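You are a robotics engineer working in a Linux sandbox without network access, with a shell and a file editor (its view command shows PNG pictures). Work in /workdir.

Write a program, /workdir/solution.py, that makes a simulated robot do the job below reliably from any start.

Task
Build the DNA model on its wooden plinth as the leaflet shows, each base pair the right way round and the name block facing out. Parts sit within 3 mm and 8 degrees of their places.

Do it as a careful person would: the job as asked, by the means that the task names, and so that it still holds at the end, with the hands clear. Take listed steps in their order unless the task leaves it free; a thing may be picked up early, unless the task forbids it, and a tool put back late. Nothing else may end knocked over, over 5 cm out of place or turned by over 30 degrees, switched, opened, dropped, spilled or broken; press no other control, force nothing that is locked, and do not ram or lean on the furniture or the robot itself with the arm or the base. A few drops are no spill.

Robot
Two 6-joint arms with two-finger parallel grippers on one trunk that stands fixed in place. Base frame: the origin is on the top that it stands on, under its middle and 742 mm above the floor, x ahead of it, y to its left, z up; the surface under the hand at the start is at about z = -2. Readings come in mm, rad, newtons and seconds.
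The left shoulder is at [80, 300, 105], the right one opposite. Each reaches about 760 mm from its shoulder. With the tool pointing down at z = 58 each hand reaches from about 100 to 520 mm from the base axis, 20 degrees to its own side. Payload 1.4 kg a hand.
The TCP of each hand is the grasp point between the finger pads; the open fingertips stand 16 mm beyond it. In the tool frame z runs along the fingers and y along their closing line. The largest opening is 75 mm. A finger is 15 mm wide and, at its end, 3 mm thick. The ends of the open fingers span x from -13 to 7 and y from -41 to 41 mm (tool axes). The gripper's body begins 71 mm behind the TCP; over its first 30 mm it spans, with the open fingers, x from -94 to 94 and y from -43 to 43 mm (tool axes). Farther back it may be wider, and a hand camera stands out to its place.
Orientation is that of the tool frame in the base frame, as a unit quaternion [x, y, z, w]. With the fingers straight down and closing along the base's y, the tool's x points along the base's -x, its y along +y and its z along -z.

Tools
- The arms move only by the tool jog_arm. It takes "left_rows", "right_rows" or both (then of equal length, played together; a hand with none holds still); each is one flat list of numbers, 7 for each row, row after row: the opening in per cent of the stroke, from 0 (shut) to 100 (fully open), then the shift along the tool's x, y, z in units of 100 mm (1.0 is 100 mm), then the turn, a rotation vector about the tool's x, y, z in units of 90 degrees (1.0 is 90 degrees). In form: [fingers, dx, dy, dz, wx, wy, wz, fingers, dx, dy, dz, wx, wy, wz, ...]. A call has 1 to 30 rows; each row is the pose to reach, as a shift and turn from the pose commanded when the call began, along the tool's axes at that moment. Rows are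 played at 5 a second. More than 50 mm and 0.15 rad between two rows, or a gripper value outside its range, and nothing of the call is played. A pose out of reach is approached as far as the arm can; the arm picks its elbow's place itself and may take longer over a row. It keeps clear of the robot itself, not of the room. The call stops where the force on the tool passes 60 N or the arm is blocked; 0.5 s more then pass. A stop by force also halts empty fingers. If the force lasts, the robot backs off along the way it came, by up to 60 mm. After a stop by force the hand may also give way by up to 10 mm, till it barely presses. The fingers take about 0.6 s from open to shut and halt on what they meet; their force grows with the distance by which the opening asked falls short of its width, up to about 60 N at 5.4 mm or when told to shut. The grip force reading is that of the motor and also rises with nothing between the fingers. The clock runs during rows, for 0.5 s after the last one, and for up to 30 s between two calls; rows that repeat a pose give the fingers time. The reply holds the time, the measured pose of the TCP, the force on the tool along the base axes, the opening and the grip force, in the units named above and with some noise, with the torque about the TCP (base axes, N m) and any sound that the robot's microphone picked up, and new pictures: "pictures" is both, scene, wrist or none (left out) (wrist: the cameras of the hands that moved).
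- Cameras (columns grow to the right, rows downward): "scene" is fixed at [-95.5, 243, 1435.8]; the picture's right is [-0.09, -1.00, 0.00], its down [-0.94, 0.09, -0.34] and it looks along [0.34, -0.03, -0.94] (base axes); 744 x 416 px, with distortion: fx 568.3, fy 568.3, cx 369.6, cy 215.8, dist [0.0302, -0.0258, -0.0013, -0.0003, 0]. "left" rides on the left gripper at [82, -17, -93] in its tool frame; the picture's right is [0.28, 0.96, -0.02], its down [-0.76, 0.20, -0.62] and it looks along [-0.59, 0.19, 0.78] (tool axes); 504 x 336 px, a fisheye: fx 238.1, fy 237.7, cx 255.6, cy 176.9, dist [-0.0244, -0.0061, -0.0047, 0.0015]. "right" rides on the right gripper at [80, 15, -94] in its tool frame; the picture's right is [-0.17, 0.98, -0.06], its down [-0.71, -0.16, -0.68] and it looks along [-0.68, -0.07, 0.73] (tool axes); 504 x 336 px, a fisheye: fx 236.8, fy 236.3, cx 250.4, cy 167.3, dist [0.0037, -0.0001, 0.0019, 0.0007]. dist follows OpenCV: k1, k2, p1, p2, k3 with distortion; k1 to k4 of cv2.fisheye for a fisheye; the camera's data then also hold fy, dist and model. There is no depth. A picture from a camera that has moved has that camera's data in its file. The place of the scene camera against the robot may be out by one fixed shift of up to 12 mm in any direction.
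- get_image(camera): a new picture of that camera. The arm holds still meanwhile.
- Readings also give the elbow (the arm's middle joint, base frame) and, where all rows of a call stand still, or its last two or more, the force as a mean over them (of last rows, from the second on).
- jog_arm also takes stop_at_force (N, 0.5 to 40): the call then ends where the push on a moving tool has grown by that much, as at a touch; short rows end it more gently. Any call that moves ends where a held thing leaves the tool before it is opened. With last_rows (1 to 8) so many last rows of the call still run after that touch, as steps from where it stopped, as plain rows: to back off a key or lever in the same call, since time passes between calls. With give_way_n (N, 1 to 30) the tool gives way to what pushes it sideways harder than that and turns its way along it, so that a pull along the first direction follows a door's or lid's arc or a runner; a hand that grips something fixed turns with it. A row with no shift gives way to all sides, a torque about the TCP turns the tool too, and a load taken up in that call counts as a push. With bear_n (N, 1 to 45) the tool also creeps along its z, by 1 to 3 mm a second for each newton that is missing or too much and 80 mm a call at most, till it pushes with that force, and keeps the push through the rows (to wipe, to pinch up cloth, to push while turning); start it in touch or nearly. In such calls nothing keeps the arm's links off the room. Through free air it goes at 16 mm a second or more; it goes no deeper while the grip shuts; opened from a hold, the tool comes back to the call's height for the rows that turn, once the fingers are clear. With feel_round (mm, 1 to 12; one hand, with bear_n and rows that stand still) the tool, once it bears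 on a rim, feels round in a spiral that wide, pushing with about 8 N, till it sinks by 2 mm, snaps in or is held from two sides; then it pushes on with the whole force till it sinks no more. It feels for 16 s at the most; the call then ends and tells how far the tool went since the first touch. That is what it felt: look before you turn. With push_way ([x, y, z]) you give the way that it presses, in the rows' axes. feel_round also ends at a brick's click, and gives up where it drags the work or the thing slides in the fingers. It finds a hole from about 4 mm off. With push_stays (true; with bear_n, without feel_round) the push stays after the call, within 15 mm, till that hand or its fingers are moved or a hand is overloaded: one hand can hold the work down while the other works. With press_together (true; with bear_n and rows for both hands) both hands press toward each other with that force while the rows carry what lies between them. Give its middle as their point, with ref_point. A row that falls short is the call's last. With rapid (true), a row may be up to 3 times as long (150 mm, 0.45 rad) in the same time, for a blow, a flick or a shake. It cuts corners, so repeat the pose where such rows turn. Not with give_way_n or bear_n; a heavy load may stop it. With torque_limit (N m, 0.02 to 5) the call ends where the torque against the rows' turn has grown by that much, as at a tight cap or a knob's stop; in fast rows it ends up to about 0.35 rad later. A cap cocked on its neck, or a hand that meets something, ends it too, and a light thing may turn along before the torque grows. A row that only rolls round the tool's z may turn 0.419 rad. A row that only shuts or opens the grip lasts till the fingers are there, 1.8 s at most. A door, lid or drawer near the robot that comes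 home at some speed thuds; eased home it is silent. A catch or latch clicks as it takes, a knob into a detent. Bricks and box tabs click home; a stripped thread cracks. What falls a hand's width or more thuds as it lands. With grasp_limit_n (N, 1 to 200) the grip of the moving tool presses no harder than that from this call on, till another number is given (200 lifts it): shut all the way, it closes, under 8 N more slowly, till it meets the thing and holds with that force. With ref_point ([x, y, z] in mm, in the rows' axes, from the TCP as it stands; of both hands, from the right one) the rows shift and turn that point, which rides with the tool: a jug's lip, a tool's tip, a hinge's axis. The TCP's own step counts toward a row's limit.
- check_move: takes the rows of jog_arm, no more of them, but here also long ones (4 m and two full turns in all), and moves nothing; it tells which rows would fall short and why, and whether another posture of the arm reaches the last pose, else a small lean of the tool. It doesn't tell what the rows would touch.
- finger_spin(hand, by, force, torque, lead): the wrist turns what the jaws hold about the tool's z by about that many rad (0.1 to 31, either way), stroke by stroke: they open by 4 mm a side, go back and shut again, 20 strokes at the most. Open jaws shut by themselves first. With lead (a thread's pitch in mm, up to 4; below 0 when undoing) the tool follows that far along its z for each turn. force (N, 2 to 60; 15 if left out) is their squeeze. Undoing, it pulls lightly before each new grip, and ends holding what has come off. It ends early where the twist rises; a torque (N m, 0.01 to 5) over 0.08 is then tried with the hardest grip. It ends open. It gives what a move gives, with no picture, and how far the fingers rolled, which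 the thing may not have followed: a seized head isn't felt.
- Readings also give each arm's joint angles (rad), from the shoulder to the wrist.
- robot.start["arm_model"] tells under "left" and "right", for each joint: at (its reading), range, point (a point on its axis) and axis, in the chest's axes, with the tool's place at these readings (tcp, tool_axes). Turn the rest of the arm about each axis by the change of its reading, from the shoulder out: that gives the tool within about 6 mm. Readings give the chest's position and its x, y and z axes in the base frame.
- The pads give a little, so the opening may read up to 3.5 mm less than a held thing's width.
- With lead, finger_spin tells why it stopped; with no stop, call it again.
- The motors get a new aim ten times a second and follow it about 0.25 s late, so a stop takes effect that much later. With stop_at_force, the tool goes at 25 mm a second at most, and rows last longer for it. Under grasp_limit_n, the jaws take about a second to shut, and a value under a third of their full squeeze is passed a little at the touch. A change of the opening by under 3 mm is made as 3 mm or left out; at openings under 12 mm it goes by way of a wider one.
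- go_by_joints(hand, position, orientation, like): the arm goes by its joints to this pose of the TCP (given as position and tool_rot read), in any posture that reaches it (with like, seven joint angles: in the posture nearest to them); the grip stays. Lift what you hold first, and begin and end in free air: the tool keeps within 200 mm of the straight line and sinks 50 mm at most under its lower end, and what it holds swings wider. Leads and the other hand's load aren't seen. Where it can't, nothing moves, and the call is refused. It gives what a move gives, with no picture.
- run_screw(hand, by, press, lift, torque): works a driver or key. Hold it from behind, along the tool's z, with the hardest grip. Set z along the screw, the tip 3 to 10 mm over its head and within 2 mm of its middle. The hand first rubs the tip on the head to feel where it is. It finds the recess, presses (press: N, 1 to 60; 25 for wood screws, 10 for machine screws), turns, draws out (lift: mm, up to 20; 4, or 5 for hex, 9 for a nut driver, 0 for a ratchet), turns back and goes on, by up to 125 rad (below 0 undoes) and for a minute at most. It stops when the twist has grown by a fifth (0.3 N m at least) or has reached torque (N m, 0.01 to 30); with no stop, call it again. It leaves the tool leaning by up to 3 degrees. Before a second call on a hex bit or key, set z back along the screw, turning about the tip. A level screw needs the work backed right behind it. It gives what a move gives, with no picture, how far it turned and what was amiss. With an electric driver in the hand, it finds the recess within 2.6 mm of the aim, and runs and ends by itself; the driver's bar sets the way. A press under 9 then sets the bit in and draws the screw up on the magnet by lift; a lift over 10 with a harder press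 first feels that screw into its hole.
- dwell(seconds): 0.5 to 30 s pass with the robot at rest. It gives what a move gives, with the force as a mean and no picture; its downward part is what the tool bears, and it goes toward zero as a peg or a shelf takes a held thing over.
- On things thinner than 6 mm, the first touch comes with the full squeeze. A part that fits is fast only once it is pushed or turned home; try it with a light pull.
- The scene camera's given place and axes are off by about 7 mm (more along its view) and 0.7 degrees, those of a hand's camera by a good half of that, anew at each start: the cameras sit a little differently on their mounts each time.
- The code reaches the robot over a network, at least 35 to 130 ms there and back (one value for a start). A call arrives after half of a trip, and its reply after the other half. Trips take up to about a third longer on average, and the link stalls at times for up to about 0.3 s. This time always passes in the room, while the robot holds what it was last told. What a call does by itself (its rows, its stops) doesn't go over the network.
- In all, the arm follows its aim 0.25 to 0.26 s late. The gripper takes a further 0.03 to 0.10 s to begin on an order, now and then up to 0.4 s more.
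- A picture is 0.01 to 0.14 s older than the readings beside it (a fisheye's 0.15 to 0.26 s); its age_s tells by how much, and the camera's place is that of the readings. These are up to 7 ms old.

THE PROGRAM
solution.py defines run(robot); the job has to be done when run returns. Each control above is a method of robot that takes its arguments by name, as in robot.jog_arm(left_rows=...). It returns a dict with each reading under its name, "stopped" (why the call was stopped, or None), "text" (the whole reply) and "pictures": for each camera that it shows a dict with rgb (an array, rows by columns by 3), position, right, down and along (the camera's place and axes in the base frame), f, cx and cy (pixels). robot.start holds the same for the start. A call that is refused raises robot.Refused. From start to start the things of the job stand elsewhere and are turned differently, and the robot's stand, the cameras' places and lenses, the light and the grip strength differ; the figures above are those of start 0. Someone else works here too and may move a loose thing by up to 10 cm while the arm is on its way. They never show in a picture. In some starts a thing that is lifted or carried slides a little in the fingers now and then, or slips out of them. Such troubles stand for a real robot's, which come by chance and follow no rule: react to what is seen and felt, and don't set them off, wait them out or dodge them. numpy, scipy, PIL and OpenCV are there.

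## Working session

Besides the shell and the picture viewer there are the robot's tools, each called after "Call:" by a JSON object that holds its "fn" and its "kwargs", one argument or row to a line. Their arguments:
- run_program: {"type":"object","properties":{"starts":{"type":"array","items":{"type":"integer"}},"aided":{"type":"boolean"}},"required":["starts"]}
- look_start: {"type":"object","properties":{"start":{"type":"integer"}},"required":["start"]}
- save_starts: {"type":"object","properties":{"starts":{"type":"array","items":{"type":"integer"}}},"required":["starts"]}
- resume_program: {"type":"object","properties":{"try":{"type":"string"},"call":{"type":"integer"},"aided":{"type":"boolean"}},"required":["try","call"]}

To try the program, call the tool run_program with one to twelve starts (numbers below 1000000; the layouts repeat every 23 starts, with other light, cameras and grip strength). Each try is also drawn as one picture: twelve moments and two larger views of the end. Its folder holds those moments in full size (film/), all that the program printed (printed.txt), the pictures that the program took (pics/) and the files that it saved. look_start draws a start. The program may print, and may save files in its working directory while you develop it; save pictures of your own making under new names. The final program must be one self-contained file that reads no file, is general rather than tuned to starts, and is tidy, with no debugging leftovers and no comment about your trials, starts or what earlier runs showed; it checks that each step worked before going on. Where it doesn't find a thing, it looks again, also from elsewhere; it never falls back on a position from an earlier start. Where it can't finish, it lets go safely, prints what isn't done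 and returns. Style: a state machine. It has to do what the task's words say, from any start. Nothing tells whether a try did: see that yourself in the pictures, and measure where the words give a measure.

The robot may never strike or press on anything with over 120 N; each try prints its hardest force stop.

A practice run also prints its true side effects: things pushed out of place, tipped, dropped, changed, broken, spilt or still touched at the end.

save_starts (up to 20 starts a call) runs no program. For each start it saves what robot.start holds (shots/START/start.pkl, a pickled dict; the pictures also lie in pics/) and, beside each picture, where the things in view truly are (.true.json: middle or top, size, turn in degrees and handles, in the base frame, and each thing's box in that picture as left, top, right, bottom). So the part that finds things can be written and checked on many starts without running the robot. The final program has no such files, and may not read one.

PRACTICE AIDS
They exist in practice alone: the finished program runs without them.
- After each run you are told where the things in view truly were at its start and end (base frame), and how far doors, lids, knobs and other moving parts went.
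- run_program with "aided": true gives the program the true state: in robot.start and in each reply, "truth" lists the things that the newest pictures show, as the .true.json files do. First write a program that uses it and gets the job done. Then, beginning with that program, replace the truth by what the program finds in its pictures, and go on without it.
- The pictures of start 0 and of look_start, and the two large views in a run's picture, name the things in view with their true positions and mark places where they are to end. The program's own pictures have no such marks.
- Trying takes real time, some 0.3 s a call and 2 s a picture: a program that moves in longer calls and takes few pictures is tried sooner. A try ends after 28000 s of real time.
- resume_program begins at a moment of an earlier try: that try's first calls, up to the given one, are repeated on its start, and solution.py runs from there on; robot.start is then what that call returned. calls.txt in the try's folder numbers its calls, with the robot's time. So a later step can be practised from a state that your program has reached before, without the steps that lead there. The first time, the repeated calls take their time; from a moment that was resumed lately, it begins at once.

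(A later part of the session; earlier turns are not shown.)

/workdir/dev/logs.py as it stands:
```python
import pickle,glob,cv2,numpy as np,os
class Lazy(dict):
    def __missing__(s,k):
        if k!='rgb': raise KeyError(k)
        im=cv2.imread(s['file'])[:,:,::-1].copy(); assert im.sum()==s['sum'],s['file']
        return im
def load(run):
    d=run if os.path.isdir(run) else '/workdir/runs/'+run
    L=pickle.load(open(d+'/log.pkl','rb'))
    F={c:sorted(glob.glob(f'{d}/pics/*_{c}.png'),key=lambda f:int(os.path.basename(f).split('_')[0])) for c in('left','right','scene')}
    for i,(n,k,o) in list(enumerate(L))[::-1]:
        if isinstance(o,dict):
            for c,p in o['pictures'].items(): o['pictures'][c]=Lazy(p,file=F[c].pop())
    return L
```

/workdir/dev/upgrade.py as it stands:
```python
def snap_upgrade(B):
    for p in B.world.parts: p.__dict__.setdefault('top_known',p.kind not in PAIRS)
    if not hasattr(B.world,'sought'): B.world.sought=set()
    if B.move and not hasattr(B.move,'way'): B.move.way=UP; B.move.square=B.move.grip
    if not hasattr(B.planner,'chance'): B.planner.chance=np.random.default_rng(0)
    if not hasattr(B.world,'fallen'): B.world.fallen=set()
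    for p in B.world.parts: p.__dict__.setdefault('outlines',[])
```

```bash
cd /workdir && cat runs/039_start229/printed.txt | head -60; echo ------; head -c 9000 runs/040_start229/trace.txt
```

```text
The leaflet's strand is ATGGCTAAC.
Setback: name block does not sit right
Setback: the jaws did not shut on the name block
Setback: the jaws did not shut on the name block
Setback: the jaws did not shut on the name block
Setback: the jaws did not shut on the name block
Setback: the jaws did not shut on the rung
Setback: the jaws did not shut on the rung
Setback: the jaws do not get around the A-T pair
The model is built.
------
  [4] LOSE A-T pair [199. -38.  -6.] 1 
  [4] LOSE A-T pair [ 245. -127.   -6.] 1 
  [4] LOSE G-C pair [349. -50.  -6.] 2 
  [5] LOSE A-T pair [200. -45.  -4.] 1 
  [5] LOSE G-C pair [349. -53.  -4.] 1 
  [6] LOSE A-T pair [ 247. -129.   -4.] 1 
  [7] leaflet [529.37 148.45   0.07   1.09] 0.61 
  [7] block guess [ 351.   -134.5    -3.89] 0.00 21.94 
  [7] block guess [ 54.   173.    -3.89] 0.00 1.28 
  [7] block guess [  30.   -184.     -3.89] 0.00 -0.31 
  [7] block guess [ 337.5  -143.5    -3.89] 0.00 0.30 
  [7] block guess [  55.5  -158.5    -3.89] 0.00 -1.86 
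  [9] leaflet [540.18 156.11   0.01   1.1 ] 0.68 
  [9] title [0 3 2 2 1 3 0 0 1] [0.75 0.78 0.88 0.89 0.91 0.9  0.91 0.9  0.93] [0.57 0.52 0.11 0.09 0.11 0.63 0.65 0.7  0.12] 
The leaflet's strand is ATGGCTAAC.
  [9] SEARCH ['rung'] 
  [11] SEARCH ['rung'] 
  [13] ADD rung [207. 332.  -4.] 0.01 
  [15] LOSE name block [ 351. -134.   -4.] 2 
Setback: the name block is not where it was
  [15] SEARCH ['name block'] 
  [17] block guess [ 313.5  -178.     -3.49] 0.00 13.54 
  [17] block guess [ 309.   -193.     -3.49] 0.00 0.07 
  [17] block guess [ 72.   167.    -3.49] 0.00 1.19 
  [17] block guess [ 301.5  -166.     -3.49] 0.00 -1.19 
  [17] ADD name block [ 314. -178.   -3.] 0.00 
  [19] lettering 1.00 0.54 0.19 1.00 [-24.97 106.94 190.74] 
  [19] direct cost 7.25 ideal 0.94 
[19] t=54 MOVE left name block [ 314. -178.   -3.] -> name block w 15.0 lean -20
  [23] approach [-3.26  2.58 32.57] F [ 0.  -0.5  0. ] q 0.78/88 -!
  [24] slid name block 0.79 0.89 [ 2.46 -1.3  -0.18] [-0.02  0.12 -0.13] 
  [24] approach [-2.06  2.03  3.55] F [-2.1  4.6 -1.3] q 0.89/90 -!
  [25] approach [ 0.12 -1.57 -0.14] F [-1.2  1.8  0. ] q 0.76/123 -!
  [29] slid name block 0.45 0.91 [-3.96  2.13  1.75] [ 1.    1.69 -0.38] 
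  [30] align [-0.19 -0.1   7.83] [ 0.43  0.09 -0.06] F [-1.1 -0.2 -0.2] q 0.88/93 0.80/567
  [32] insert -2.08 [-1.95  0.03  4.86] [0.27 0.52 0.23] F [-0.4  1.6  6.8] q 0.84/67 0.80/551
  [33] slid name block 0.82 0.92 [-0.35  0.07 -0.42] [-0.18 -1.36 -0.32] 
  [34] insert -2.59 [-2.12 -0.23  4.25] [0.19 0.01 0.08] F [-0.4  1.1  5.2] q 0.90/74 0.82/554
  [36] insert -2.78 [-1.82 -0.32  4.17] [ 0.03  0.27 -0.13] F [0.2 1.9 7.5] q 0.89/73 0.80/558
  [38] slid name block 0.81 0.94 [0.4  0.18 0.09] [0.74 0.9  0.15] 
  [38] align [0.74 0.14 9.01] [0.94 0.95 0.47] F [-0.3  0.2  0.6] q 0.94/85 0.82/576
  [39] align [-0.24  0.5   7.81] [-0.02  0.24 -0.03] F [-0.9  0.2 -1. ] q 0.94/85 0.81/586
  [41] insert -1.36 [0.07 0.15 4.97] [0.29 0.18 0.23] F [-0.8 -0.5  2.6] q 0.94/85 0.81/586
  [43] insert -2.53 [-1.21 -0.11  4.34] [0.43 0.3  0.03] F [-1.3  1.1  6.8] q 0.91/48 0.80/555
  [45] insert -2.65 [-1.13 -0.2   4.37] [ 0.33  0.26 -0.13] F [-1.5  2.1  5.5] q 0.88/48 0.80/548
  [47] align [-0.33 -0.41  8.46] [ 0.06  0.25 -0.09] F [0.  0.3 1.2] q 0.97/74 0.81/576
  [49] insert -2.06 [-1.84 -0.36  4.86] [0.   0.24 0.31] F [-0.7  1.5  7.4] q 0.84/59 0.79/569
  [50] slid name block 0.68 0.80 [-1.11  0.13 -0.07] [ 0.29 -1.25 -0.29] 
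  [51] insert -2.14 [-2.97 -0.06  4.94] [ 0.56  0.14 -0.02] F [-2.   1.5  8.8] q 0.93/63 0.80/543
  [53] insert -1.91 [-2.98 -0.07  4.84] [ 0.3   0.39 -0.07] F [0.3 1.1 4.7] q 0.93/61 0.82/545
  [54] slid name block 0.76 0.84 [ 2.19  0.08 -0.89] [-0.85 -0.13  0.04] 
  [55] align [ 1.04 -0.3   8.07] [-0.33 -0.18 -0.3 ] F [ 0.9 -0.5  0.4] q 0.79/84 0.83/585
  [56] align [ 0.4  -0.86  7.34] [-0.17 -0.2   0.07] F [ 0.7 -0.2 -0.1] q 0.81/109 0.83/575
  [57] align [-0.17 -1.15  7.34] [-0.33  0.03  0.3 ] F [ 1.   0.8 -0.1] q 0.81/105 0.83/579
  [58] align [-0.13 -0.23  6.97] [-0.07  0.12 -0.03] F [ 1.5  0.3 -0.6] q 0.79/84 0.82/574
  [60] insert -1.94 [-0.44  0.2   3.34] [0.37 0.16 0.04] F [-1.4 -0.7  8.6] q 0.79/84 0.82/574
  [62] insert -3.00 [-0.07 -0.01  3.53] [ 0.36  0.41 -0.21] F [-0.1  1.7  8.2] q 0.88/72 0.80/564
  [64] insert -3.00 [ 0.23 -0.19  3.39] [ 0.37 -0.05 -0.27] F [-0.8  0.6  5.3] q 0.84/68 0.80/562
Setback: name block does not go home
  [66] refuge [340. 480.] 0.00 0.00 
  [73] lettering -1.00 0.45 0.14 1.00 [ -18.77 -124.29  144.28] 
  [73] direct cost 2.11 ideal 0.99 
[73] t=170 MOVE left name block [340. 482.  -2.] -> name block w 15.0 lean 0
  [75] slid name block 0.50 0.82 [ 2.98  1.03 -0.04] [-0.    0.01 -0.92] 
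  [75] approach [-2.06  1.14 32.14] F [2.1 2.  0.5] q 0.82/82 -!
  [76] approach [0.03 0.39 1.02] F [-0.7  0.   0.1] q 0.92/106 -!
  [81] slid name block 0.80 0.92 [ 0.49 -0.12  1.63] [0.14 0.53 0.05] 
  [81] align [-0.13 -1.23  9.7 ] [-0.47  0.91  0.06] F [-0.4  0.5  0.5] q 0.92/53 0.81/604
  [82] slid name block 0.72 0.97 [ 0.02 -0.15 -0.13] [-0.12 -0.11 -0.04] 
  [82] align [ 0.75 -0.74  6.83] [-0.29 -0.25 -0.27] F [ 0.5 -0.5 -0.4] q 0.97/45 0.82/611
  [83] slid name block 0.81 0.96 [-0.4   0.05  0.5 ] [-0.07  1.07 -0.1 ] 
  [83] align [-0.76 -0.82  7.1 ] [-0.42  1.01 -0.09] F [0.3 0.1 0.1] q 0.96/54 0.84/630
  [84] align [-0.52  0.26  7.56] [0.14 0.03 0.33] F [ 0.8 -0.9  0. ] q 0.54/43 0.91/606
  [86] insert -2.43 [ 0.52 -0.36  4.61] [ 0.03 -0.55  0.05] F [0.4 1.1 6.5] q 0.51/38 0.89/588
  [88] insert -2.36 [0.72 0.05 4.59] [ 0.35 -0.23 -0.31] F [-0.3  0.9  6.6] q 0.60/41 0.84/599
  [90] insert -2.23 [1.2  0.17 4.92] [ 0.32 -0.78  0.06] F [0.1 0.8 5.9] q 0.54/41 0.89/590
  [92] slid name block 0.77 0.98 [ 0.01 -0.02  0.37] [-0.33  0.28 -0.14] 
  [92] align [-0.72 -0.5   8.53] [-0.57  0.53 -0.1 ] F [-0.6  0.3  0.6] q 0.98/47 0.91/619
  [93] align [0.74 0.05 7.42] [-0.28 -0.02 -0.3 ] F [ 1.   0.4 -0.1] q 0.40/29 0.85/581
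  [94] align [0.52 0.03 7.57] [ 0.13 -0.04 -0.02] F [ 0.5 -0.5  0.8] q 0.43/30 0.90/600
  [95] align [ 0.16 -0.05  6.44] [ 0.05 -0.34  0.07] F [-1.   0.9 -0.4] q 0.61/63 0.89/602
  [97] insert -2.16 [ 0.57 -0.3   4.01] [ 0.35 -0.36  0.02] F [-1.   1.1  6.9] q 0.42/29 0.84/597
  [99] insert -2.93 [ 0.61 -0.18  4.1 ] [ 0.09 -0.43 -0.11] F [-0.7  1.2  7.1] q 0.66/40 0.84/604
  [101] insert -3.00 [ 0.66 -0.12  4.05] [ 0.15 -0.37 -0.02] F [-0.7  1.2  7. ] q 0.47/30 0.87/602
  [103] align [-1.13  0.86  8.64] [0.2  0.56 0.22] F [-2.1  0.1  0.1] q 0.91/67 0.86/599
  [104] align [-0.4   0.13  6.56] [-0.26  0.61  0.03] F [0.4 0.1 0.1] q 0.60/37 0.83/608
  [106] insert -1.70 [ 0.46 -0.58  3.56] [ 0.29 -0.44  0.24] F [0.6 0.8 4.2] q 0.60/37 0.83/608
  [108] insert -3.00 [ 0.64 -0.26  3.59] [ 0.26 -0.59 -0.05] F [-0.7 -0.1  5.3] q 0.49/39 0.89/600
  [110] insert -3.00 [ 0.61 -0.16  3.53] [ 0.19 -0.57 -0.24] F [0.1 0.8 6.1] q 0.38/33 0.84/597
  [112] slid name block 0.76 0.95 [0.4  0.17 1.81] [-0.25  0.64 -0.17] 
  [112] align [ 0.15 -0.02 10.09] [-0.13  0.74 -0.24] F [-0.1  0.   0.2] q 0.95/48 0.84/592
  [114] insert -1.31 [ 0.8  -0.01  5.67] [-0.   -0.44 -0.09] F [-0.2 -1.5  3. ] q 0.95/48 0.84/592
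  [116] insert -1.23 [1.25 0.04 5.62] [ 0.05 -0.58 -0.12] F [0.1 2.2 5. ] q 0.53/39 0.88/597
  [118] insert -1.42 [1.15 0.28 5.54] [ 0.34 -0.06 -0.17] F [-0.6  1.2  5.3] q 0.65/39 0.83/588
Setback: name block does not go home
  [120] refuge [340. 460.] 0.00 0.00 
  [122] slid name block 0.75 0.94 [-0.68 -0.21 -3.12] [ 0.35 -1.28  0.32] 
  [127] lettering -1.00 0.43 0.12 1.00 [  21.69 -162.85  142.79] 
  [127] direct cost 6.34 ideal 2.40 
[127] t=284 MOVE left name block [340. 460.  -1.] -> name block w 15.0 lean -10
  [129] approach [-1.3   1.59 34.07] F [-0.9  0.8  0.3] q 0.81/83 0.38/114!
  [130] approach [ 0.78 -0.   -0.03] F [-0.7  0.2  1.7] q 0.76/126 -!
  [135] slid name block 0.63 0.87 [1.64 0.59 1.75] [ 0.77 -1.54  0.41] 
  [135] align [ 1.35  0.94 10.61] [ 1.04 -1.76  0.52] F [-0.3  0.5  0.3] q 0.87/96 0.88/566
  [136] align [-0.   -0.72  7.56] [-0.52 -0.25 -0.01] F [-1.2  1.6 -0.4] q 0.60/96 0.87/583
  [137] align [0.11 0.38 7.1 ] [ 0.03 -0.38 -0.02] F [ 1.3 -0.1 -1. ] q 0.90/74 0.88/567
  [139] insert -3.00 [1.34 0.61 3.41] [ 0.22 -0.25 -0.09] F [-0.6 -0.7  6.5] q 0.67/44 0.76/608
  [140] slid name block 0.77 0.97 [ 0.75 -0.14  0.01] [-0.07  1.1   0.06] 
  [141] insert -3.00 [2.07 0.41 3.29] [ 0.61 -0.22 -0.04] F [1.1 0.1 2.6] q 0.85/33 0.78/618
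  [143] insert -3.00 [2.97 0.68 3.97] [ 1.05 -0.6  -0.13] F [-1.   0.5  5.2] q 0.84/63 0.79/607
  [144] slid name block 0.71 0.86 [-3.3  -1.08 -2.75] [-0.69  1.4   0.05] 
  [145] align [-1.32 -1.    8.2 ] [-0.14  0.5   0.07] F [ 0.7 -0.4  0.3] q 0.82/76 0.88/574
  [146] align [-0.81 -1.47  6.67] [0.02 0.09 0.09] F [-0.4 -0.5 -0.2] q 0.82/75 0.84/578
  [147] slid name block 0.80 0.92 [-0.41 -0.09 -0.43] [-0.62  0.2  -0.26] 
  [147] align [-1.   -0.46  6.52] [-0.99  0.18 -0.26] F [-0.7  0.2 -0.7] q 0.92/87 0.83/599
  [148] align [-0.28  0.44  6.98] [ 0.48  0.14 -0.12] F [ 0.8 -0.1  0.1] q 0.63/77 0.83/599
  [150] insert -2.52 [1.94 0.3  4.22] [ 0.21 -0.47 -0.15] F [ 0.2 -0.4  5.6] q 0.39/56 0.79/598
  [152] insert -3.00 [-0.72 -0.73  0.47] [-0.16  0.01  0.05] F [-0.6  1.1  2. ] q 0.39/44 0.79/621
  [154] released [ 0.03 -0.12  0.25] [ 0.01  0.4  -0.33] [  0.03 -49.7 ] F [ 2.3  0.2 -0.4] q 0.98/34 0.94/590
  [154] direct cost 0.81 ideal 0.02 
[154] t=337 MOVE left rung [214. 404.  -1.]
```

```bash
cd /workdir && tail -c +9000 runs/040_start229/trace.txt | cut -c1-150 | head -70; cat runs/039_start229/calls.txt | cut -c1-160 | head -5; ls runs/039_start229 runs/040_start229; wc -l src/*
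```

```text
] -> rung 1 w 15.0 lean 0
  [156] approach [ 1.4   0.42 32.97] F [ 0.9 -1.  -0.5] q 0.93/313 0.69/127
  [157] approach [-1.06  0.23  1.29] F [0.6 0.1 1.6] q 0.90/314 -!
  [162] align [-0.63  0.95 10.67] [ 0.32  0.27 -0.22] F [-0.3 -0.2  0.7] q 0.91/293 0.88/504
  [163] align [ 0.38 -1.39  7.92] [-0.65  0.02 -0.07] F [ 1.4 -0.1  0.5] q 0.89/292 0.89/527
  [164] align [0.43 0.58 7.33] [ 0.04 -0.02  0.15] F [ 0.  -0.4 -0.3] q 0.90/293 0.89/516
  [166] insert -3.00 [-0.19  0.05  0.57] [0.52 0.08 0.04] F [ 0.5 -0.4  2.8] q 0.88/272 0.84/495
  [168] released [-0.23 -0.18  0.7 ] [0.24 0.09 0.38] [-0.27 -0.09] F [-2.1  0.8 -1.4] q 0.93/282 0.91/454
  [168] direct cost 2.04 ideal 1.46 
[168] t=364 MOVE left A-T pair [416. 135.  -1.] -> base pair 1 w 20.2 lean -5
  [170] approach [-0.47 -0.47 32.64] F [ 1.  -0.3  0.5] q 0.87/175 0.85/63
  [171] approach [ 0.63 -1.01  1.99] F [0.1 1.  3.2] q 0.69/189 -!
  [175] ADD cap [734. 227.  -1.] 0.01 
  [176] align [-0.86 -0.48 19.13] [-0.28  0.1   0.16] F [ 0.7 -0.1  0.1] q 0.72/148 0.85/98
  [178] insert 4.36 [-0.96  0.49  4.17] [ 0.15 -0.13  0.15] F [-0.1  0.6  0.3] q 0.72/148 0.85/98
  [179] insert -2.83 [-0.32  0.27 -0.18] [ 0.1   0.08 -0.05] F [-0.9  1.1  4. ] q 0.79/108 0.84/122
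  [181] released [-0.31 -0.29 -0.23] [-0.1   0.44 -0.96] [-0.46 -0.27] F [ 0.4  0.  -0.8] q 0.95/141 0.94/141
  [181] direct cost 0.82 ideal 0.02 
[181] t=390 MOVE left rung [204. 333.  -1.] -> rung 2 w 15.0 lean 0
  [183] approach [-1.38  0.13 34.67] F [ 2.  -0.7  1.4] q 0.92/307 0.86/36
  [184] approach [-0.42 -0.09  0.74] F [-0.2  0.4  2. ] q 0.87/310 0.00/0!
  [189] align [ 0.59 -0.38  9.85] [ 0.03 -0.   -0.11] F [-0.5 -0.3  0.9] q 0.87/285 0.91/95
  [191] insert -3.00 [-0.41 -0.1   0.23] [ 0.17 -0.02 -0.09] F [0.7 0.3 3.8] q 0.91/272 0.90/101
  [193] released [-0.41 -0.06  0.28] [ 0.19  0.12 -0.01] [-0.53 -0.22] F [2.8 0.5 1.6] q 0.95/288 0.94/104
  [193] direct cost 2.44 ideal 1.22 
[193] t=414 MOVE left A-T pair [222.  98.  -1.] -> base pair 2 w 20.2 lean 5
  [195] approach [ 1.49  0.69 34.31] F [ 0.2 -0.3  1.1] q 0.85/181 0.00/0!
  [196] approach [-0.92  0.31  1.63] F [1.3 2.4 5.9] q 0.74/182 0.00/0!
  [200] LOSE cap [736. 227.  -1.] 1 
  [201] align [ 0.82  0.3  18.56] [-0.17  0.05 -0.04] F [-0.5  0.4  0.4] q 0.84/145 0.85/82
  [203] insert 3.23 [ 0.49 -0.08  3.23] [ 0.23 -0.37  0.45] F [-0.2  0.2  1.4] q 0.84/145 0.85/82
  [204] insert -3.00 [ 0.09  0.25 -0.19] [-0.01  0.19 -0.04] F [0.6 0.5 2.5] q 0.86/117 0.94/112
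  [206] released [0.36 0.4  0.35] [ 0.02  0.34 -0.14] [-0.43 -0.61] F [ 0.   0.1 -1.7] q 0.96/125 0.96/136
  [206] direct cost 1.31 ideal 0.07 
[206] t=444 MOVE left rung [222. 555.  -1.] -> rung 3 w 15.0 lean 0
  [208] approach [ 0.17 -1.2  36.61] F [0.8 1.7 0.6] q 0.91/306 -!
  [209] approach [-0.82  0.22  0.64] F [0.  0.6 1.1] q 0.87/314 -!
  [214] align [-0.75 -0.17  8.92] [-0.05  0.28 -0.26] F [-0.1  0.1  0.3] q 0.91/278 0.84/100
  [216] insert -2.45 [ 0.04 -0.23  0.11] [ 0.04 -0.11  0.03] F [ 1.4 -0.7  2.3] q 0.93/277 0.83/113
  [218] released [-0.16 -0.1  -0.23] [ 0.16  0.1  -0.1 ] [ 0.01 -0.34] F [-1.7 -0.2 -0.5] q 0.95/291 0.90/94
  [218] direct cost 2.36 ideal 0.93 
[218] t=471 MOVE left G-C pair [202. 183.  -1.] -> base pair 3 w 20.2 lean -5
  [221] approach [-0.53  0.14 34.66] F [ 0.6 -0.3  0.5] q 0.92/175 -!
  [222] approach [-1.01  0.37  1.78] F [-1.9  0.1  5.1] q 0.87/198 -!
  [227] align [-1.62 -0.99 18.86] [-0.55  0.26 -0.09] F [ 0.4 -0.1  0.7] q 0.89/161 0.76/79
  [228] align [-1.07  0.33 16.14] [-0.25  0.13  0.22] F [ 1.6 -0.2 -0.4] q 0.90/166 0.70/84
  [229] align [ 1.32 -0.14 18.22] [ 0.06 -0.17  0.17] F [ 0.1  0.1 -0.6] q 0.91/168 0.76/81
  [230] align [-0.2  -0.35 17.34] [ 0.01 -0.08 -0.16] F [-2.5  0.3 -1.4] q 0.88/168 0.74/81
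  [232] insert 3.50 [-0.67 -0.15  3.99] [0.15 0.22 0.18] F [ 1.  -0.8  0. ] q 0.88/168 0.74/81
  [233] insert -3.00 [-0.49 -0.09  0.66] [0.06 0.05 0.17] F [ 0.7 -1.2  5.5] q 0.86/137 0.62/118
  [235] released [-0.31  0.1   0.43] [-0.12 -0.36 -0.37] [-0.36 -0.4 ] F [-0.8  0.2 -0.8] q 0.92/138 0.88/132
  [235] direct cost 1.23 ideal 0.00 
[235] t=508 MOVE left rung [489. 448.  -1.] -> rung 4 w 9.4 lean -15
  [237] approach [-1.75 -2.72 36.89] F [-0.3 -1.7 -0.8] q 0.78/246 -!
  [238] approach [0.14 0.66 0.48] F [ 0.4 -0.2  0.8] q 0.74/241 -!
  [243] align [-1.16 -0.74 10.42] [ 0.03  0.43 -0.03] F [ 0.5 -0.4  0.8] q 0.76/177 0.86/99
  [244] align [-0.89 -0.59  9.29] [ 0.14  0.11 -0.19] F [0.7 0.  0.1] q 0.78/178 0.89/98
  [246] insert -3.00 [-0.74  0.12  0.16] [ 0.14  0.   -0.04] F [ 1.5 -0.4  4.2] q 0.86/171 0.92/89
  [248] released [-0.23  0.01 -0.21] [0.02 0.07 0.09] [-0.17 -0.53] F [-0.7 -0.1  0.7] q 0.86/218 0.92/84
  [248] relay cost 3.30 direct inf ideal 0.82 
[248] t=533 MOVE left G-C pair [470.  73.  -1.] -> [320. 500.] w 20.2 lean -15
  [250] LOSE rung [624. 496.  -1.] 88 
  [250] approach [-1.    2.2  36.55] F [-3.1  2.1 -1.6] q 0.99/191 0.64/73
  [251] approach [-0.25 -1.43  1.37] F [ 2.4 -0.9  2.8] q 0.89/200 -!
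  [255] ADD rung [624. 496.  -1.] 0.01 
  [258] direct cost 1.95 ideal 0.81 
[258] t=556 MOVE left G-C pair [320. 501.  -1.] -> base pair 4 w 20.2 lean 0
  [260] approach [ 0.05 -1.06 33.19] F [1.3 0.3 0.3] q 0.92/177 -!
  [261] approach [-0.71  0.56  1.48] F [0.  0.  2.1] q 0.84/197 -!
  [266] align [-0.05  0.66 20.14] [ 0.05 -0.24 -0.01] F [-0.1  1.4  0.7] q 0.89/150 0.84/81
1 3.0 s go_by_joints
2 3.8 s go_by_joints
3 6.3 s jog_arm
4 10.3 s jog_arm
5 12.8 s jog_arm
runs/039_start229:
calls.txt
film
film.png
pics
printed.txt
solution.py

runs/040_start229:
calls.txt
film
film.png
log.pkl
pics
printed.txt
solution.py
trace.txt
   114 src/a_geometry.py
   154 src/b_solids.py
   117 src/c_kit.py
   240 src/d_view.py
    74 src/f_kinematics.py
   110 src/g_arm.py
   343 src/h_world.py
   349 src/i_look.py
   194 src/j_leaflet.py
   166 src/k_room.py
   302 src/l_plan.py
   207 src/m_skills.py
   536 src/n_machine.py
  2906 total
```

```bash
cd /workdir && cat src/n_machine.py
```

```text
# ---------------------------------------------------------------------------
# The state machine
# ---------------------------------------------------------------------------


class Builder:
    """Each state is a method that does one thing, checks it and returns the next state."""

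    MOST_SETBACKS, MOST_SEARCHES, MOST_MOVES = 10, 14, 90
    # The first views of the table: each hand's bearing, radius, height and lean.
    SWEEP = ((35, 300, 200, 16), (-35, 300, 200, 16), (-50, 170, 160, 4), (0, 170, 160, 4), (50, 170, 160, 4))
    # The forces, in N, that are tried on the cap one after the other.
    PRESSES = (26, 35, 45, 53, 53)

    def __init__(self, robot):
        # A fit without a solution, or an empty choice of postures, counts as a setback too.
        self.troubles = (Setback, robot.Refused, ValueError, cv2.error)
        self.body = Body(robot)
        self.world = self.body.world
        self.planner = Planner(self.world)
        self.steps, self.move, self.no_block_at, self.model_in_doubt = [], None, [], False
        self.setbacks = self.searches = self.moves = self.presses = 0

    def run(self):
        state = self.survey
        while state:
            try:
                state = state()
            except self.troubles as trouble:
                print("Setback:", trouble)
                DEBUG(traceback.format_exc()) if not isinstance(trouble, Setback) else 0
                self.setbacks += 1
                state = self.recover if self.setbacks <= self.MOST_SETBACKS + 4 else self.finish

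    # -- Finding things ------------------------------------------------------

    def survey(self):
        """Both hands look over the table from high up, and from other bearings while the leaflet does not show."""
        body, world = self.body, self.world
        for hand in body.hands:
            hand.arm.get_in_step()
        for width in (1.0, 0.6, 0.3):
            for bearing, *view in self.SWEEP:
                ways = {hand: hand.arm.paced([hand.overview(width * bearing, *view)], 38) for hand in body.hands}
                body.perform({hand: [(posture, FULL_GAP) for posture in ways[hand]] for hand in ways}, look=True)
            *world.leaflet, score = find_leaflet(world, body.looks)
            if score > 0.45:
                break
        for look in body.looks:
            world.curiosity *= 1 - 0.7 * body.view_merits(look.hand, look.camera()[None], self.cells(), UP, 330)[0]
        self.look_for_block(body.looks)
        return self.read_leaflet

    def read_leaflet(self):
        """Reads the strand off the leaflet's title, from more places as long as a letter is in doubt."""
        body, world, readings = self.body, self.world, 0.0
        for distance in (300, 260, 340, 260, 300):
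            place, size = world.leaflet
            title = apply(place, on_leaflet(*np.mgrid[30:-181:-35, 270:301:30].reshape(2, -1)) * size)
            body.view(title, -(place @ turn(y=BOARD_LEAN))[:3, 0], np.ones(len(title)), distance)
            *world.leaflet, _ = find_leaflet(world, body.looks)
            reading = read_title(body.looks[-1], *world.leaflet)
            DEBUG("title", reading.argmax(1), reading.max(1), np.diff(np.sort(reading))[:, -1])
            readings = readings + reading * (reading.max(1).min() > 0.6)
            if np.diff(np.sort(readings))[:, -1].min() > 0.05:
                strand = "".join(list(LETTERS)[letter] for letter in readings.argmax(1))
                print("The leaflet's strand is %s." % strand)
                self.steps = leaflet_steps(strand)
                return self.choose
        raise Setback("the leaflet's title cannot be read")

    def cells(self):
        return np.c_[self.world.cells, np.full(len(self.world.cells), self.world.floor)]

    def look_for_block(self, looks):
        world = self.world
        if BLOCK in world.fallen:
            looks, guesses = looks[-1:], fallen_block_guesses(world, looks[-1])
        else:
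            guesses = [guess for guess in block_guesses(world, looks, 6)
                       if all(np.linalg.norm(guess[0][:2, 3] - place) > 8 for place in self.no_block_at)]
        place = find_block(world, looks, guesses)
        if place is not None:
            block = world.add(BLOCK, place, astray=BLOCK in world.fallen)
            doubt = spread(3, 3) if BLOCK in world.fallen else spread((2.5, 2.5, 0.1), (0.1, 0.1, 3))
            world.belief.forget(block, doubt)

    def missing(self):
        """The kinds of which fewer loose parts are known than the open steps need."""
        wanted = [PLINTH] + [step.kind for step in self.steps if not step.part]
        return [kind for kind in KINDS if len(self.world.loose(kind)) < wanted.count(kind)]

    def search(self):
        """One more look at the table, where a missing part is most likely."""
        self.searches += 1
        self.world.curiosity *= 1 - 0.7 * self.body.view(self.cells(), UP, self.world.curiosity, 330)
        if BLOCK in self.missing():
            self.look_for_block(self.body.looks[-1 - min(self.searches, 3):])
        return self.choose

    def find_front(self):
        """Finds the name on the block, and takes the block's pose so that it stands upright on the -y side."""
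        body, world = self.body, self.world
        block = world.handled = world.loose(BLOCK)[0]
        for _ in range(3):
            # Its long edges fit wherever it is along its length.
            world.belief.loosen(block, spread((6, 0, 0), 0))
            normals = np.outer((-1, 1), block.pose()[:3, 1])
            body.view(world.middle_of(block) + 8 * normals, normals, np.array([1, not block.turn_known]), 190)
            side, way = lettering(body.looks[-1], block) if body.sees(block) else (0, None)
            if way is not None:
                back_to_front = (way != 0) == (side > 0)
                # A blank side will do, unless the other one seemed blank too.
                block.turn_known = way != 0 or not (back_to_front and block.turn_known)
                if back_to_front:
                    block.put(block.parent, block.local @ turn(z=np.pi), spread((1, 1, 0.1), (0.1, 0.1, 1)))
                if way < 0:
                    world.turn_over(block, turn(y=np.pi))
            if way or block not in world.parts:
                break
        if not block.turn_known:
            self.no_block_at.append(block.pose()[:2, 3])
            self.give_up_on(block)
        return self.choose

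    def study(self):
        """A closer look at a part of which it is not yet sure how it lies."""
        part = self.world.handled
        part.studies += 1
        self.body.view_anew(part)
        self.confirm(part)
        return self.choose

    def confirm(self, part):
        """Makes sure that a part is where it is believed to be, if need be by looking from elsewhere."""
        for _ in range(2):
            if part in self.world.parts and not self.body.sees(part):
                self.body.view_anew(part)
        if not self.body.sees(part):
            self.give_up_on(part)

    def lose(self, part):
        self.searches = 0
        if part in self.world.parts:
            self.world.lose(part)

    def give_up_on(self, part):
        self.lose(part)
        raise Setback("the %s is not where it was" % part.kind.name)

    # -- Deciding ------------------------------------------------------------

    def choose(self):
        """Decides on the next move toward the first open step of the leaflet."""
        world, planner, self.move = self.world, self.planner, None
        step = next((step for step in self.steps if not step.part), None)
        if self.setbacks > self.MOST_SETBACKS or self.moves > self.MOST_MOVES:
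            return self.finish
        if step is None or self.model_in_doubt:
            return self.inspect
        parts, world.sought = world.loose(step.kind), set(self.missing())
        needed_now = not (parts and world.plinth)
        if world.sought and self.searches < (self.MOST_SEARCHES if needed_now else 3):
            return self.search
        if needed_now:
            print("The %s was not found." % (step.kind if world.plinth else PLINTH).name)
            return self.finish
        if step.kind is BLOCK and not parts[0].turn_known:
            return self.find_front
        if step.kind is CAP and not parts[0].top_known:
            world.handled = parts[0]
            return self.study
        for part in filter(world.is_astray, world.parts):
            world.handled = part
            if not part.studies:
                return self.study
            self.move = planner.rescue(part)
            if self.move:
                return self.approach
        parts = [part for part in parts if not world.is_astray(part)]
        if not parts:
            raise Setback("no hand can get at the fallen %s" % step.kind.name)
        seated = [part for part in parts if part.parent is world.plinth]
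        if step.snug and any(part.turn_known for part in seated):
            return self.bring_thumb
        hemmed = planner.hemmed_in()
        urgent = seated or [part for part in parts if part in hemmed]
        self.move = planner.supply(step, urgent) if urgent else None
        if step.under and step.under.under:
            for part in hemmed:
                self.move = self.move or (planner.clear_away(part) if part.relays < 2 else None)
        self.move = self.move or planner.supply(step, parts)
        for part in parts:
            self.move = self.move or planner.rescue(part)
        if not self.move:
            world.set_back_leaflet(max(parts, key=lambda part: part.sightings))
            raise Setback("no hand can bring %s to its place" % step.name)
        world.handled = self.move.part
        return self.approach if world.handled.top_known or world.handled.studies > 3 else self.study

    # -- Taking a part -------------------------------------------------------

    def approach(self):
        """Brings the open jaws down around the part, by sight."""
        body, move = self.body, self.move
        hand, part = move.hand, move.part
        body.make_way_for(hand)
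        self.moves += 1
        hover, low = hand.reach(np.array([shift(*PICK_HOVER * move.way) @ part.pose(), part.pose()]), move.grip)[0]
        if not body.set_out(hand, hover, move.width + JAW_PLAY, look=True, onward=[low]):
            hand.troubles.append(hand.bound_for)
            return self.choose
        for tolerance in (0.0, 2.0, 2.2, 2.5, 3.2):
            if not body.sees(part):
                self.give_up_on(part)
            off = (hand.jaws.pose() @ inverse(move.grip) - part.pose())[:3, 3]
            DEBUG("approach", off)
            short = off @ move.way
            if np.linalg.norm(off - short * move.way) < 1.4 * tolerance and abs(short) < tolerance:
                return self.grasp
            way = [shift(*share * short * move.way) @ part.pose() for share in (0.8, 0.1, 0.0)]
            body.glide(hand, way, move.grip, 6, look=True)
        raise Setback("the jaws do not get around the %s" % part.kind.name)

    def holds(self):
        return abs(self.move.hand.arm.gap + 1 - self.move.width) < 3.5

    def grasp(self):
        """Shuts the jaws, checks the width between them and lifts."""
        move = self.move
        hand, part = move.hand, move.part
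        tips = shift(z=14)
        miss = to_twist(inverse(hand.jaws.pose() @ tips) @ part.pose() @ move.grip @ tips)
        self.body.set_jaws(hand, 0.0)
        if not self.holds():
            if part.parent is self.world.table:
                # It may lie otherwise than it seemed.
                self.lose(part)
            raise Setback("the jaws did not shut on the %s" % part.kind.name)
        # The pads centre the part and square it with themselves.
        in_jaws = tips @ from_twist(miss * (1, 0, 1, 0, 1, 0)) @ inverse(move.squared @ tips)
        part.put(hand.jaws, in_jaws @ turn(z=move.twin_turn), spread(0.7, 0.7))
        rescued = move.step is None and move.spot is None
        self.body.rise(hand, PICK_HOVER, move.way, look=rescued)
        if rescued:
            return self.seek_refuge
        return self.carry if part.turn_known else self.find_slot

    def seek_refuge(self):
        """Picks a spot in the open for the held part, to start afresh with it from there."""
        move = self.move
        self.check_load()
        move.step, move.spot, move.way = None, self.planner.refuge(move.hand, move.part), UP
        if move.part.kind is BLOCK:
            # Its name may not have shown where it lay.
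            move.part.turn_known = False
        return self.carry

    def find_slot(self):
        """Shows the cap's underside to the other hand's camera, to learn how its slot lies."""
        hand, cap = self.move.hand, self.move.part
        for _ in range(4):
            self.body.present(hand, cap)
            yaw, match = slot_in(self.body.looks[-1], cap)
            DEBUG("slot", yaw / DEG, match)
            self.body.make_way_for(hand)
            if match > 0.6:
                cap.put(hand.jaws, cap.local @ turn(z=yaw), spread(0.7, 0.7))
                self.move.spot, cap.turn_known = self.move.spot @ turn(z=yaw), True
                return self.carry
        cap.top_known = False
        raise Setback("the slot in the cap does not show")

    # -- Putting it in its place ---------------------------------------------

    def goal(self):
        step = self.move.step
        return seat_of(self.world, step) @ shift(z=step.snug * self.world.size) if step else self.move.spot

    def entry(self):
        return self.move.step.entry * self.world.size

    def offset(self):
        """The twist from the goal to the part."""
        off = to_twist(inverse(self.goal()) @ self.move.part.pose())
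        off[5] = wrap(off[5], self.move.part.kind.fit_symmetry)
        return off

    def check_load(self):
        if not self.holds():
            raise Setback("the %s has slipped out of the fingers" % self.move.part.kind.name)

    def model(self):
        return [self.world.plinth] + [step.part for step in self.steps if step.part]

    def sees_seat(self):
        return any(map(self.body.sees, self.model()[-2:]))

    def steer(self, offsets, step, look=False, touching=False):
        """Takes the held part through poses relative to its goal."""
        if touching:
            self.world.jolt(1.0)
        self.body.glide(self.move.hand, [self.goal() @ T for T in offsets], inverse(self.move.part.local),
                        step, look, touching)

    def carry(self):
        """Takes the part over its goal, and checks that both are as expected."""
        body, move = self.body, self.move
        height = self.entry() + SEAT_HOVER if move.step else PICK_HOVER
        for higher in (0, 10, 20):
            posture, lean = move.hand.reach(shift(z=height + higher) @ self.goal(), inverse(move.part.local))
            if lean == np.inf:
                raise Setback("the %s cannot be put down with this grip" % move.part.kind.name)
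            body.travel(move.hand, posture, look=True)
            self.check_load()
            if np.linalg.norm((move.part.pose() - self.goal())[:2, 3]) > 12:
                continue
            if not move.step:
                return self.set_down
            if not self.sees_seat():
                self.world.belief.loosen(self.world.plinth, NUDGED)
            elif body.sees(move.part):
                return self.align
        self.model_in_doubt = not self.sees_seat()
        raise Setback("the %s and its place do not show as they should" % move.part.kind.name)

    def set_down(self):
        """Stands the part on the table, to be taken again."""
        body, world, move = self.body, self.world, self.move
        hand, part = move.hand, move.part
        if Room(world, hand).clearance(carried(move.spot[None], part.shape.beads(8) * world.size), 5)[0] < 5:
            raise Setback("the spot for the %s is no longer free" % part.kind.name)
        body.glide(hand, [shift(z=z) @ move.spot for z in (6, 2, -1.5)], inverse(part.local), 5)
        if is_flat(inverse(world.table.pose()) @ move.spot):
            part.relays += 1
            part.put(world.table, shift(*part.pose()[:2, 3]) @ turn(z=yaw_of(part.pose())),
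                     spread((1, 1, 0.1), (0.1, 0.1, 1.5)))
            self.let_go()
        else:
            # It settles as it will, and has to be found anew.
            body.set_jaws(hand, move.width + JAW_PLAY)
            self.lose(part)
            body.rise(hand, 2 * PICK_HOVER, unit(0.2 * UP - hand.jaws.pose()[:3, 2]), look=True)
        return self.choose

    def align(self):
        """Centres the part just above its seat, by sight."""
        tolerance = 0.5 if self.move.part.kind is BLOCK else 0.9
        for gap in (3.5, 2.5, 2.0, 2.0):
            self.steer([shift(z=self.entry() + gap)], 4, look=True)
            self.check_load()
            off = self.offset()
            DEBUG("align", off)
            miss = np.abs(off[[0, 1, 5]] / (1, 1, 1.2 * DEG)).max() if self.body.sees(self.move.part) else np.inf
            if miss < tolerance:
                break
        if miss > 5:
            raise Setback("the %s does not come to hang over its seat" % self.move.part.kind.name)
        return self.insert

    def insert(self):
        """Lowers the part with a light push, and eases it about where it catches."""
        move = self.move
        # Every further attempt comes down a little differently.
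        miss = from_twist(self.body.chance.normal(0, spread((0.4, 0.4, 0), (0, 0, 1))) * min(move.attempts, 2))
        move.attempts += 1
        if move.part.kind is CAP:
            # The cap's shadow on its seat would pass for a slide in the fingers.
            self.world.handled = None
        self.steer([miss @ shift(z=self.entry() + 1), miss @ shift(z=self.entry() - 4)], 1.5)
        catches = 0
        for _ in range(8):
            height = self.offset()[2]
            aim = max(height - 7, -3.0)
            self.steer([shift(z=aim)], 2, look=aim < -2, touching=True)
            DEBUG("insert", aim, self.offset())
            if self.offset()[2] < 1.3 and aim < -2:
                return self.release
            if self.offset()[2] > height - 2:
                catches += 1
                if catches > 2:
                    break
                angles = np.arange(10) * np.pi / 4
                circle = [shift(1.8 * catches * np.cos(a), 1.8 * catches * np.sin(a), aim + 2)
                          @ turn(z=1.5 * catches * DEG * np.sin(1.5 * a)) for a in angles]
                self.steer(circle + [shift(z=aim + 2)], 4, look=True, touching=True)
        if move.step.snug or self.offset()[2] < 0.62 * self.entry():
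            # What has entered its seat may drop home; a snug part may have bound, and would lift its seat.
            return self.release
        self.steer([shift(z=self.entry() + 8)], 3, look=True, touching=True)
        if move.attempts >= 4:
            raise Setback("%s does not go home" % move.step.name)
        return self.align

    def let_go(self):
        self.body.set_jaws(self.move.hand, self.move.width + JAW_PLAY)
        self.body.rise(self.move.hand, PICK_HOVER - 6, look=True)
        self.confirm(self.move.part)

    def sits(self):
        off = self.offset()
        return np.abs(off[:3]).max() < 2.0 and np.linalg.norm(off[3:]) < 5 * DEG

    def release(self):
        """Lets go, and checks from above that the part sits in its place."""
        step, part, plinth = self.move.step, self.move.part, self.world.plinth
        part.put(plinth, inverse(plinth.pose()) @ self.goal(),
                 spread((0.7, 0.7, 0.5 + step.snug / 4), (0.4, 0.4, 1.2)))
        self.let_go()
        DEBUG("released", self.offset(), part.local[:2, 3])
        if step.snug:
            return self.bring_thumb
        if not self.sits():
            self.body.view_anew(part)
            DEBUG("released", self.offset(), "second look")
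        if not self.sits():
            raise Setback("%s does not sit right" % step.name)
        return self.tick_off

    def bring_thumb(self):
        """Brings a level hand over the cap, to press it as a thumb would: that cannot buckle the helix."""
        cap = next(cap for cap in self.world.loose(CAP) if cap.parent is self.world.plinth)
        move = self.move = self.planner.thumb(self.steps[-1], cap, max(self.PRESSES))
        self.body.make_way_for(move.hand)
        self.body.travel(move.hand, move.hand.reach(self.world.top_of(cap, PICK_HOVER), move.grip)[0], 0.0, look=True)
        return self.press

    def press(self):
        """Presses the cap, harder each time, and sees from the side how far it has gone."""
        body, world, move = self.body, self.world, self.move
        hand, cap = move.hand, move.part
        force = self.PRESSES[min(self.presses, len(self.PRESSES) - 1)] - 4
        body.glide(hand, [world.top_of(cap, 8)], move.grip, 5, look=True)
        body.glide(hand, [world.top_of(cap)], move.grip, 2)
        body.push(hand, (1, 2, 3, 4))
        off = (hand.jaws.pose() @ inverse(move.grip) - world.top_of(cap))[:3, 3]
        DEBUG("thumb on", off, hand.arm.force)
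        bears = np.abs(off[:2]).max() < 4 and off[2] > -7
        body.push(hand, np.r_[np.linspace(2, force, 13), force, np.linspace(force, -4, 13)] if bears else (-2, -4))
        world.belief.loosen(cap, spread((0.3, 0.3, 3), 0.3))
        body.glide(hand, [world.top_of(cap, 20)], move.grip, 6, look=True)
        height = to_twist(inverse(seat_of(world, move.step)) @ cap.pose())[2]
        DEBUG("insert", height)
        self.presses += bears
        last = self.presses >= len(self.PRESSES)
        if not body.sees(cap):
            self.confirm(cap)
            raise Setback("the cap's gap does not show")
        if not bears:
            raise Setback("the finger does not come to lie on the cap")
        if height < (2.6 if last else 1.3):
            return self.tick_off
        if height > move.step.snug + 1.5 and self.presses > 1:
            cap.turn_known, self.presses = False, 0
            raise Setback("the cap's slot does not take the peg")
        return self.finish if last else self.press

    def tick_off(self):
        self.move.step.part, self.move.part.built_in = self.move.part, True
        self.setbacks = self.searches = 0
        return self.choose

    # -- Setbacks and the end ------------------------------------------------

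    def recover(self):
        """Gets the hand into free air; what it still holds is stood on the table to start afresh."""
        move, world = self.move, self.world
        if move is None:
            return self.search if self.steps else self.survey
        hand, part = move.hand, move.part
        hand.troubles.append(hand.bound_for)
        if world.load_of(hand) and self.holds():
            self.body.rise(hand, 20, move.way, look=True)
            return self.seek_refuge
        if world.load_of(hand):
            if move.step and np.linalg.norm(self.offset()[:2]) < 4:
                # It slipped out right over its seat, and may have fallen into it.
                return self.release
            self.lose(part)
        self.move = None
        self.body.set_jaws(hand, move.width + JAW_PLAY)
        self.body.rise(hand, PICK_HOVER, move.way, look=True)
        return self.choose

    def inspect(self):
        """Looks at the model from two sides. Steps whose parts have come off it are open again."""
        body, world = self.body, self.world
        world.jolt(3.0 if self.model_in_doubt else 0.5)
        evidence = dict.fromkeys(self.model(), 0.0)
        around = about(2, np.arange(0, 360, 30) * DEG) @ unit(np.array([2, 0, 1]))
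        points = np.repeat([world.top_of(part)[:3, 3] for part in evidence], len(around), axis=0)
        weights = np.ones(len(points))
        for _ in range(2):
            weights *= 1 - body.view(points, np.resize(around, points.shape), weights, 280)
            for part in evidence:
                evidence[part] += body.looks[-1].evidence(part)
        DEBUG("inspect", np.round(list(evidence.values())).astype(int).tolist())
        self.model_in_doubt = max(evidence.values()) <= 0
        if self.model_in_doubt:
            raise Setback("the plinth is not where it was")
        for step in [step for step in reversed(self.steps) if step.part]:
            # The black cap does not show against a dark room, but it can only have gone with its seat.
            if evidence[step.part] > -10 or step.snug and evidence[step.under.part] > -10:
                break
            world.lose(step.part)
            step.part, self.presses = None, 0
        return self.finish if self.steps[-1].part else self.choose

    def faults(self):
        """What is not as the leaflet shows it."""
        if not self.steps:
            yield "the leaflet was not read, so nothing is built"
        for step in self.steps:
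            if not step.part:
                yield "%s is not in" % step.name
                continue
            off = to_twist(inverse(sized(step.place, self.world.size)) @ step.part.local)
            mm, degrees = np.linalg.norm(off[:3]), np.linalg.norm(off[3:]) / DEG
            DEBUG("final", step.name, off) if mm > 1.5 or degrees > 3 else 0
            if mm > 3 or degrees > 8:
                yield "%s sits %.1f mm and %.0f degrees off" % (step.name, mm, degrees)

    def finish(self):
        """Puts down what is still held, takes the hands clear and tells what is not done."""
        try:
            for hand in filter(self.world.load_of, self.body.hands):
                self.body.put_down_here(hand)
            self.body.make_way_for(None)
        except self.troubles as trouble:
            print("The hands stay where they are:", trouble)
        faults = list(self.faults())
        print("Not done: %s." % "; ".join(faults) if faults else "The model is built.")


def run(robot):
    Builder(robot).run()
```

```bash
cd /workdir && ls runs/039_start229/pics | grep png | head -120 | tr '\n' ' '; echo; sed -n 1,140p runs/039_start229/calls.txt | awk '{printf "%s:%s ", $1, $2}'; cat dev/show.py; cat dev/cur.py
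```

```text
000_left.png 000_right.png 000_scene.png 003_left.png 003_right.png 005_left.png 005_right.png 006_left.png 006_right.png 008_left.png 008_right.png 009_left.png 009_right.png 013_right.png 016_right.png 021_left.png 023_left.png 024_left.png 029_left.png 031_left.png 033_left.png 035_left.png 036_left.png 038_left.png 039_left.png 041_left.png 042_left.png 043_left.png 045_left.png 046_left.png 049_left.png 050_left.png 051_left.png 053_left.png 054_left.png 056_left.png 057_left.png 058_left.png 060_left.png 062_left.png 063_left.png 065_left.png 066_left.png 068_left.png 070_left.png 074_left.png 076_left.png 078_left.png 080_left.png 083_left.png 086_left.png 087_left.png 091_left.png 093_left.png 095_left.png 098_left.png 101_left.png 102_left.png 106_left.png 109_left.png 110_left.png 111_left.png 112_left.png 113_left.png 116_left.png 118_left.png 122_left.png 124_left.png 126_left.png 127_left.png 132_left.png 133_left.png 135_left.png 138_left.png 140_left.png 141_left.png 145_left.png 147_left.png 149_left.png 151_left.png 153_left.png 154_left.png 159_left.png 160_left.png 163_left.png 166_left.png 168_left.png 169_left.png 173_left.png 175_left.png 176_left.png 178_left.png 180_left.png 182_left.png 183_left.png 188_left.png 189_left.png 190_left.png 194_left.png 197_left.png 199_left.png 200_left.png 204_left.png 206_left.png 208_left.png 210_left.png 212_left.png 213_left.png 218_left.png 219_left.png 220_left.png 223_left.png 225_left.png 228_left.png 229_left.png 233_left.png 234_left.png 236_left.png 238_left.png 241_left.png 
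1:3.0 2:3.8 3:6.3 4:10.3 5:12.8 6:16.0 7:19.4 8:26.1 9:29.6 10:32.6 11:35.4 12:36.7 13:40.8 14:41.1 15:46.0 16:48.7 17:50.4 18:52.1 19:53.7 20:54.3 21:58.7 22:60.9 23:62.9 24:64.3 25:67.8 26:69.4 27:74.2 28:75.7 29:78.2 30:79.8 31:81.3 32:82.7 33:84.2 34:86.4 35:87.8 36:91.3 37:92.9 38:97.8 39:99.3 40:101.7 41:103.2 42:104.6 43:106.1 44:108.4 45:109.8 46:113.3 47:114.7 48:119.6 49:121.2 50:123.0 51:124.7 52:125.4 53:132.6 54:133.6 55:135.6 56:137.5 57:138.8 58:141.4 59:144.0 60:145.8 61:147.3 62:149.1 63:150.6 64:156.6 65:159.4 66:161.2 67:162.6 68:164.5 69:165.8 70:171.8 71:174.5 72:176.3 73:177.8 74:179.6 75:181.1 76:187.1 77:189.8 78:191.7 79:193.2 80:195.1 81:205.1 82:209.0 83:211.9 84:213.8 85:215.7 86:217.6 87:219.5 88:221.3 89:223.1 90:225.8 91:228.4 92:229.8 93:231.5 94:232.8 95:235.4 96:236.7 97:240.3 98:242.8 99:244.6 100:246.2 101:246.4 102:249.0 103:251.1 104:253.3 105:254.7 106:256.3 107:257.9 108:259.7 109:261.8 110:264.3 111:266.1 112:267.7 113:268.0 114:273.2 115:275.4 116:277.6 117:279.1 118:281.0 119:282.6 120:284.4 121:286.7 122:289.5 123:291.3 124:293.0 125:293.2 126:297.7 127:299.8 128:302.5 129:304.2 130:305.6 131:307.5 132:309.1 133:311.0 134:313.5 135:316.2 136:318.0 137:319.6 138:319.9 139:323.7 140:325.9 import sys,cv2,numpy as np
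# usage: show.py out scale cols files...   (hand pictures are turned upright)
out,sc,cols=sys.argv[1],float(sys.argv[2]),int(sys.argv[3])
ims=[]
for f in sys.argv[4:]:
    crop=None
    if '@' in f: f,c=f.split('@'); crop=list(map(int,c.split(',')))
    im=cv2.imread(f)
    if 'left' in f or 'right' in f: im=im[::-1,::-1]
    if crop: im=im[crop[1]:crop[1]+crop[3],crop[0]:crop[0]+crop[2]]
    im=cv2.resize(im,None,fx=sc,fy=sc,interpolation=cv2.INTER_CUBIC if sc>1 else cv2.INTER_AREA)
    cv2.putText(im,f.split('/')[-1][:-4],(3,14),0,.5,(0,255,255),1)
    ims.append(im)
h=max(i.shape[0] for i in ims);w=max(i.shape[1] for i in ims)
ims=[cv2.copyMakeBorder(i,0,h-i.shape[0],0,w-i.shape[1],0) for i in ims]
while len(ims)%cols: ims.append(ims[0]*0)
cv2.imwrite(out,np.vstack([np.hstack(ims[i:i+cols]) for i in range(0,len(ims),cols)]))
# exec this: current source + helpers to load snapshots and feed logged calls
import os,sys,glob,time,io
os.environ['OMP_NUM_THREADS']=os.environ['OPENBLAS_NUM_THREADS']='1'
sys.path.insert(0,'/workdir/dev')
from logs import load
import snapio
for f in sorted(glob.glob('/workdir/src/*.py'))+['/workdir/dev/rec.py','/workdir/dev/upgrade.py']: exec(compile(open(f).read(),f,'exec'))
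_s=open('/workdir/dev/lib.py').read(); exec(_s[_s.index('def draw'):])
def opened(run,call):
    global REC,L
    L=load(run)
    class REC:
        start=last=L[0][2]; log=[0]*call; check_move=lambda **k:{'text':''}
        class Refused(Exception): pass
    return snapio.snap_load(globals(),f'/workdir/view/snap_{run}_{call}.pkl')
def feed(B,i,widen=False):
    n,k,o=L[i]; REC.log=[0]*(i+1); look=None
    if n=='check_move': return
    for h in B.world.hands:
        a=h.arm; old=a.read; a.note(o); a.lag=(a.lag+a.read-old).clip(-a.STICKING,a.STICKING); a.aim=a.read; h.follow()
        if a.side in o['pictures'] and widen: W=B.world; W.belief.widen(W.handled,W.leeway(W.handled,0.3,0.3))
        if a.side in o['pictures']: look=Look(B.world,h,o['pictures'][a.side]); B.body.looks.append(look)
    return look
```

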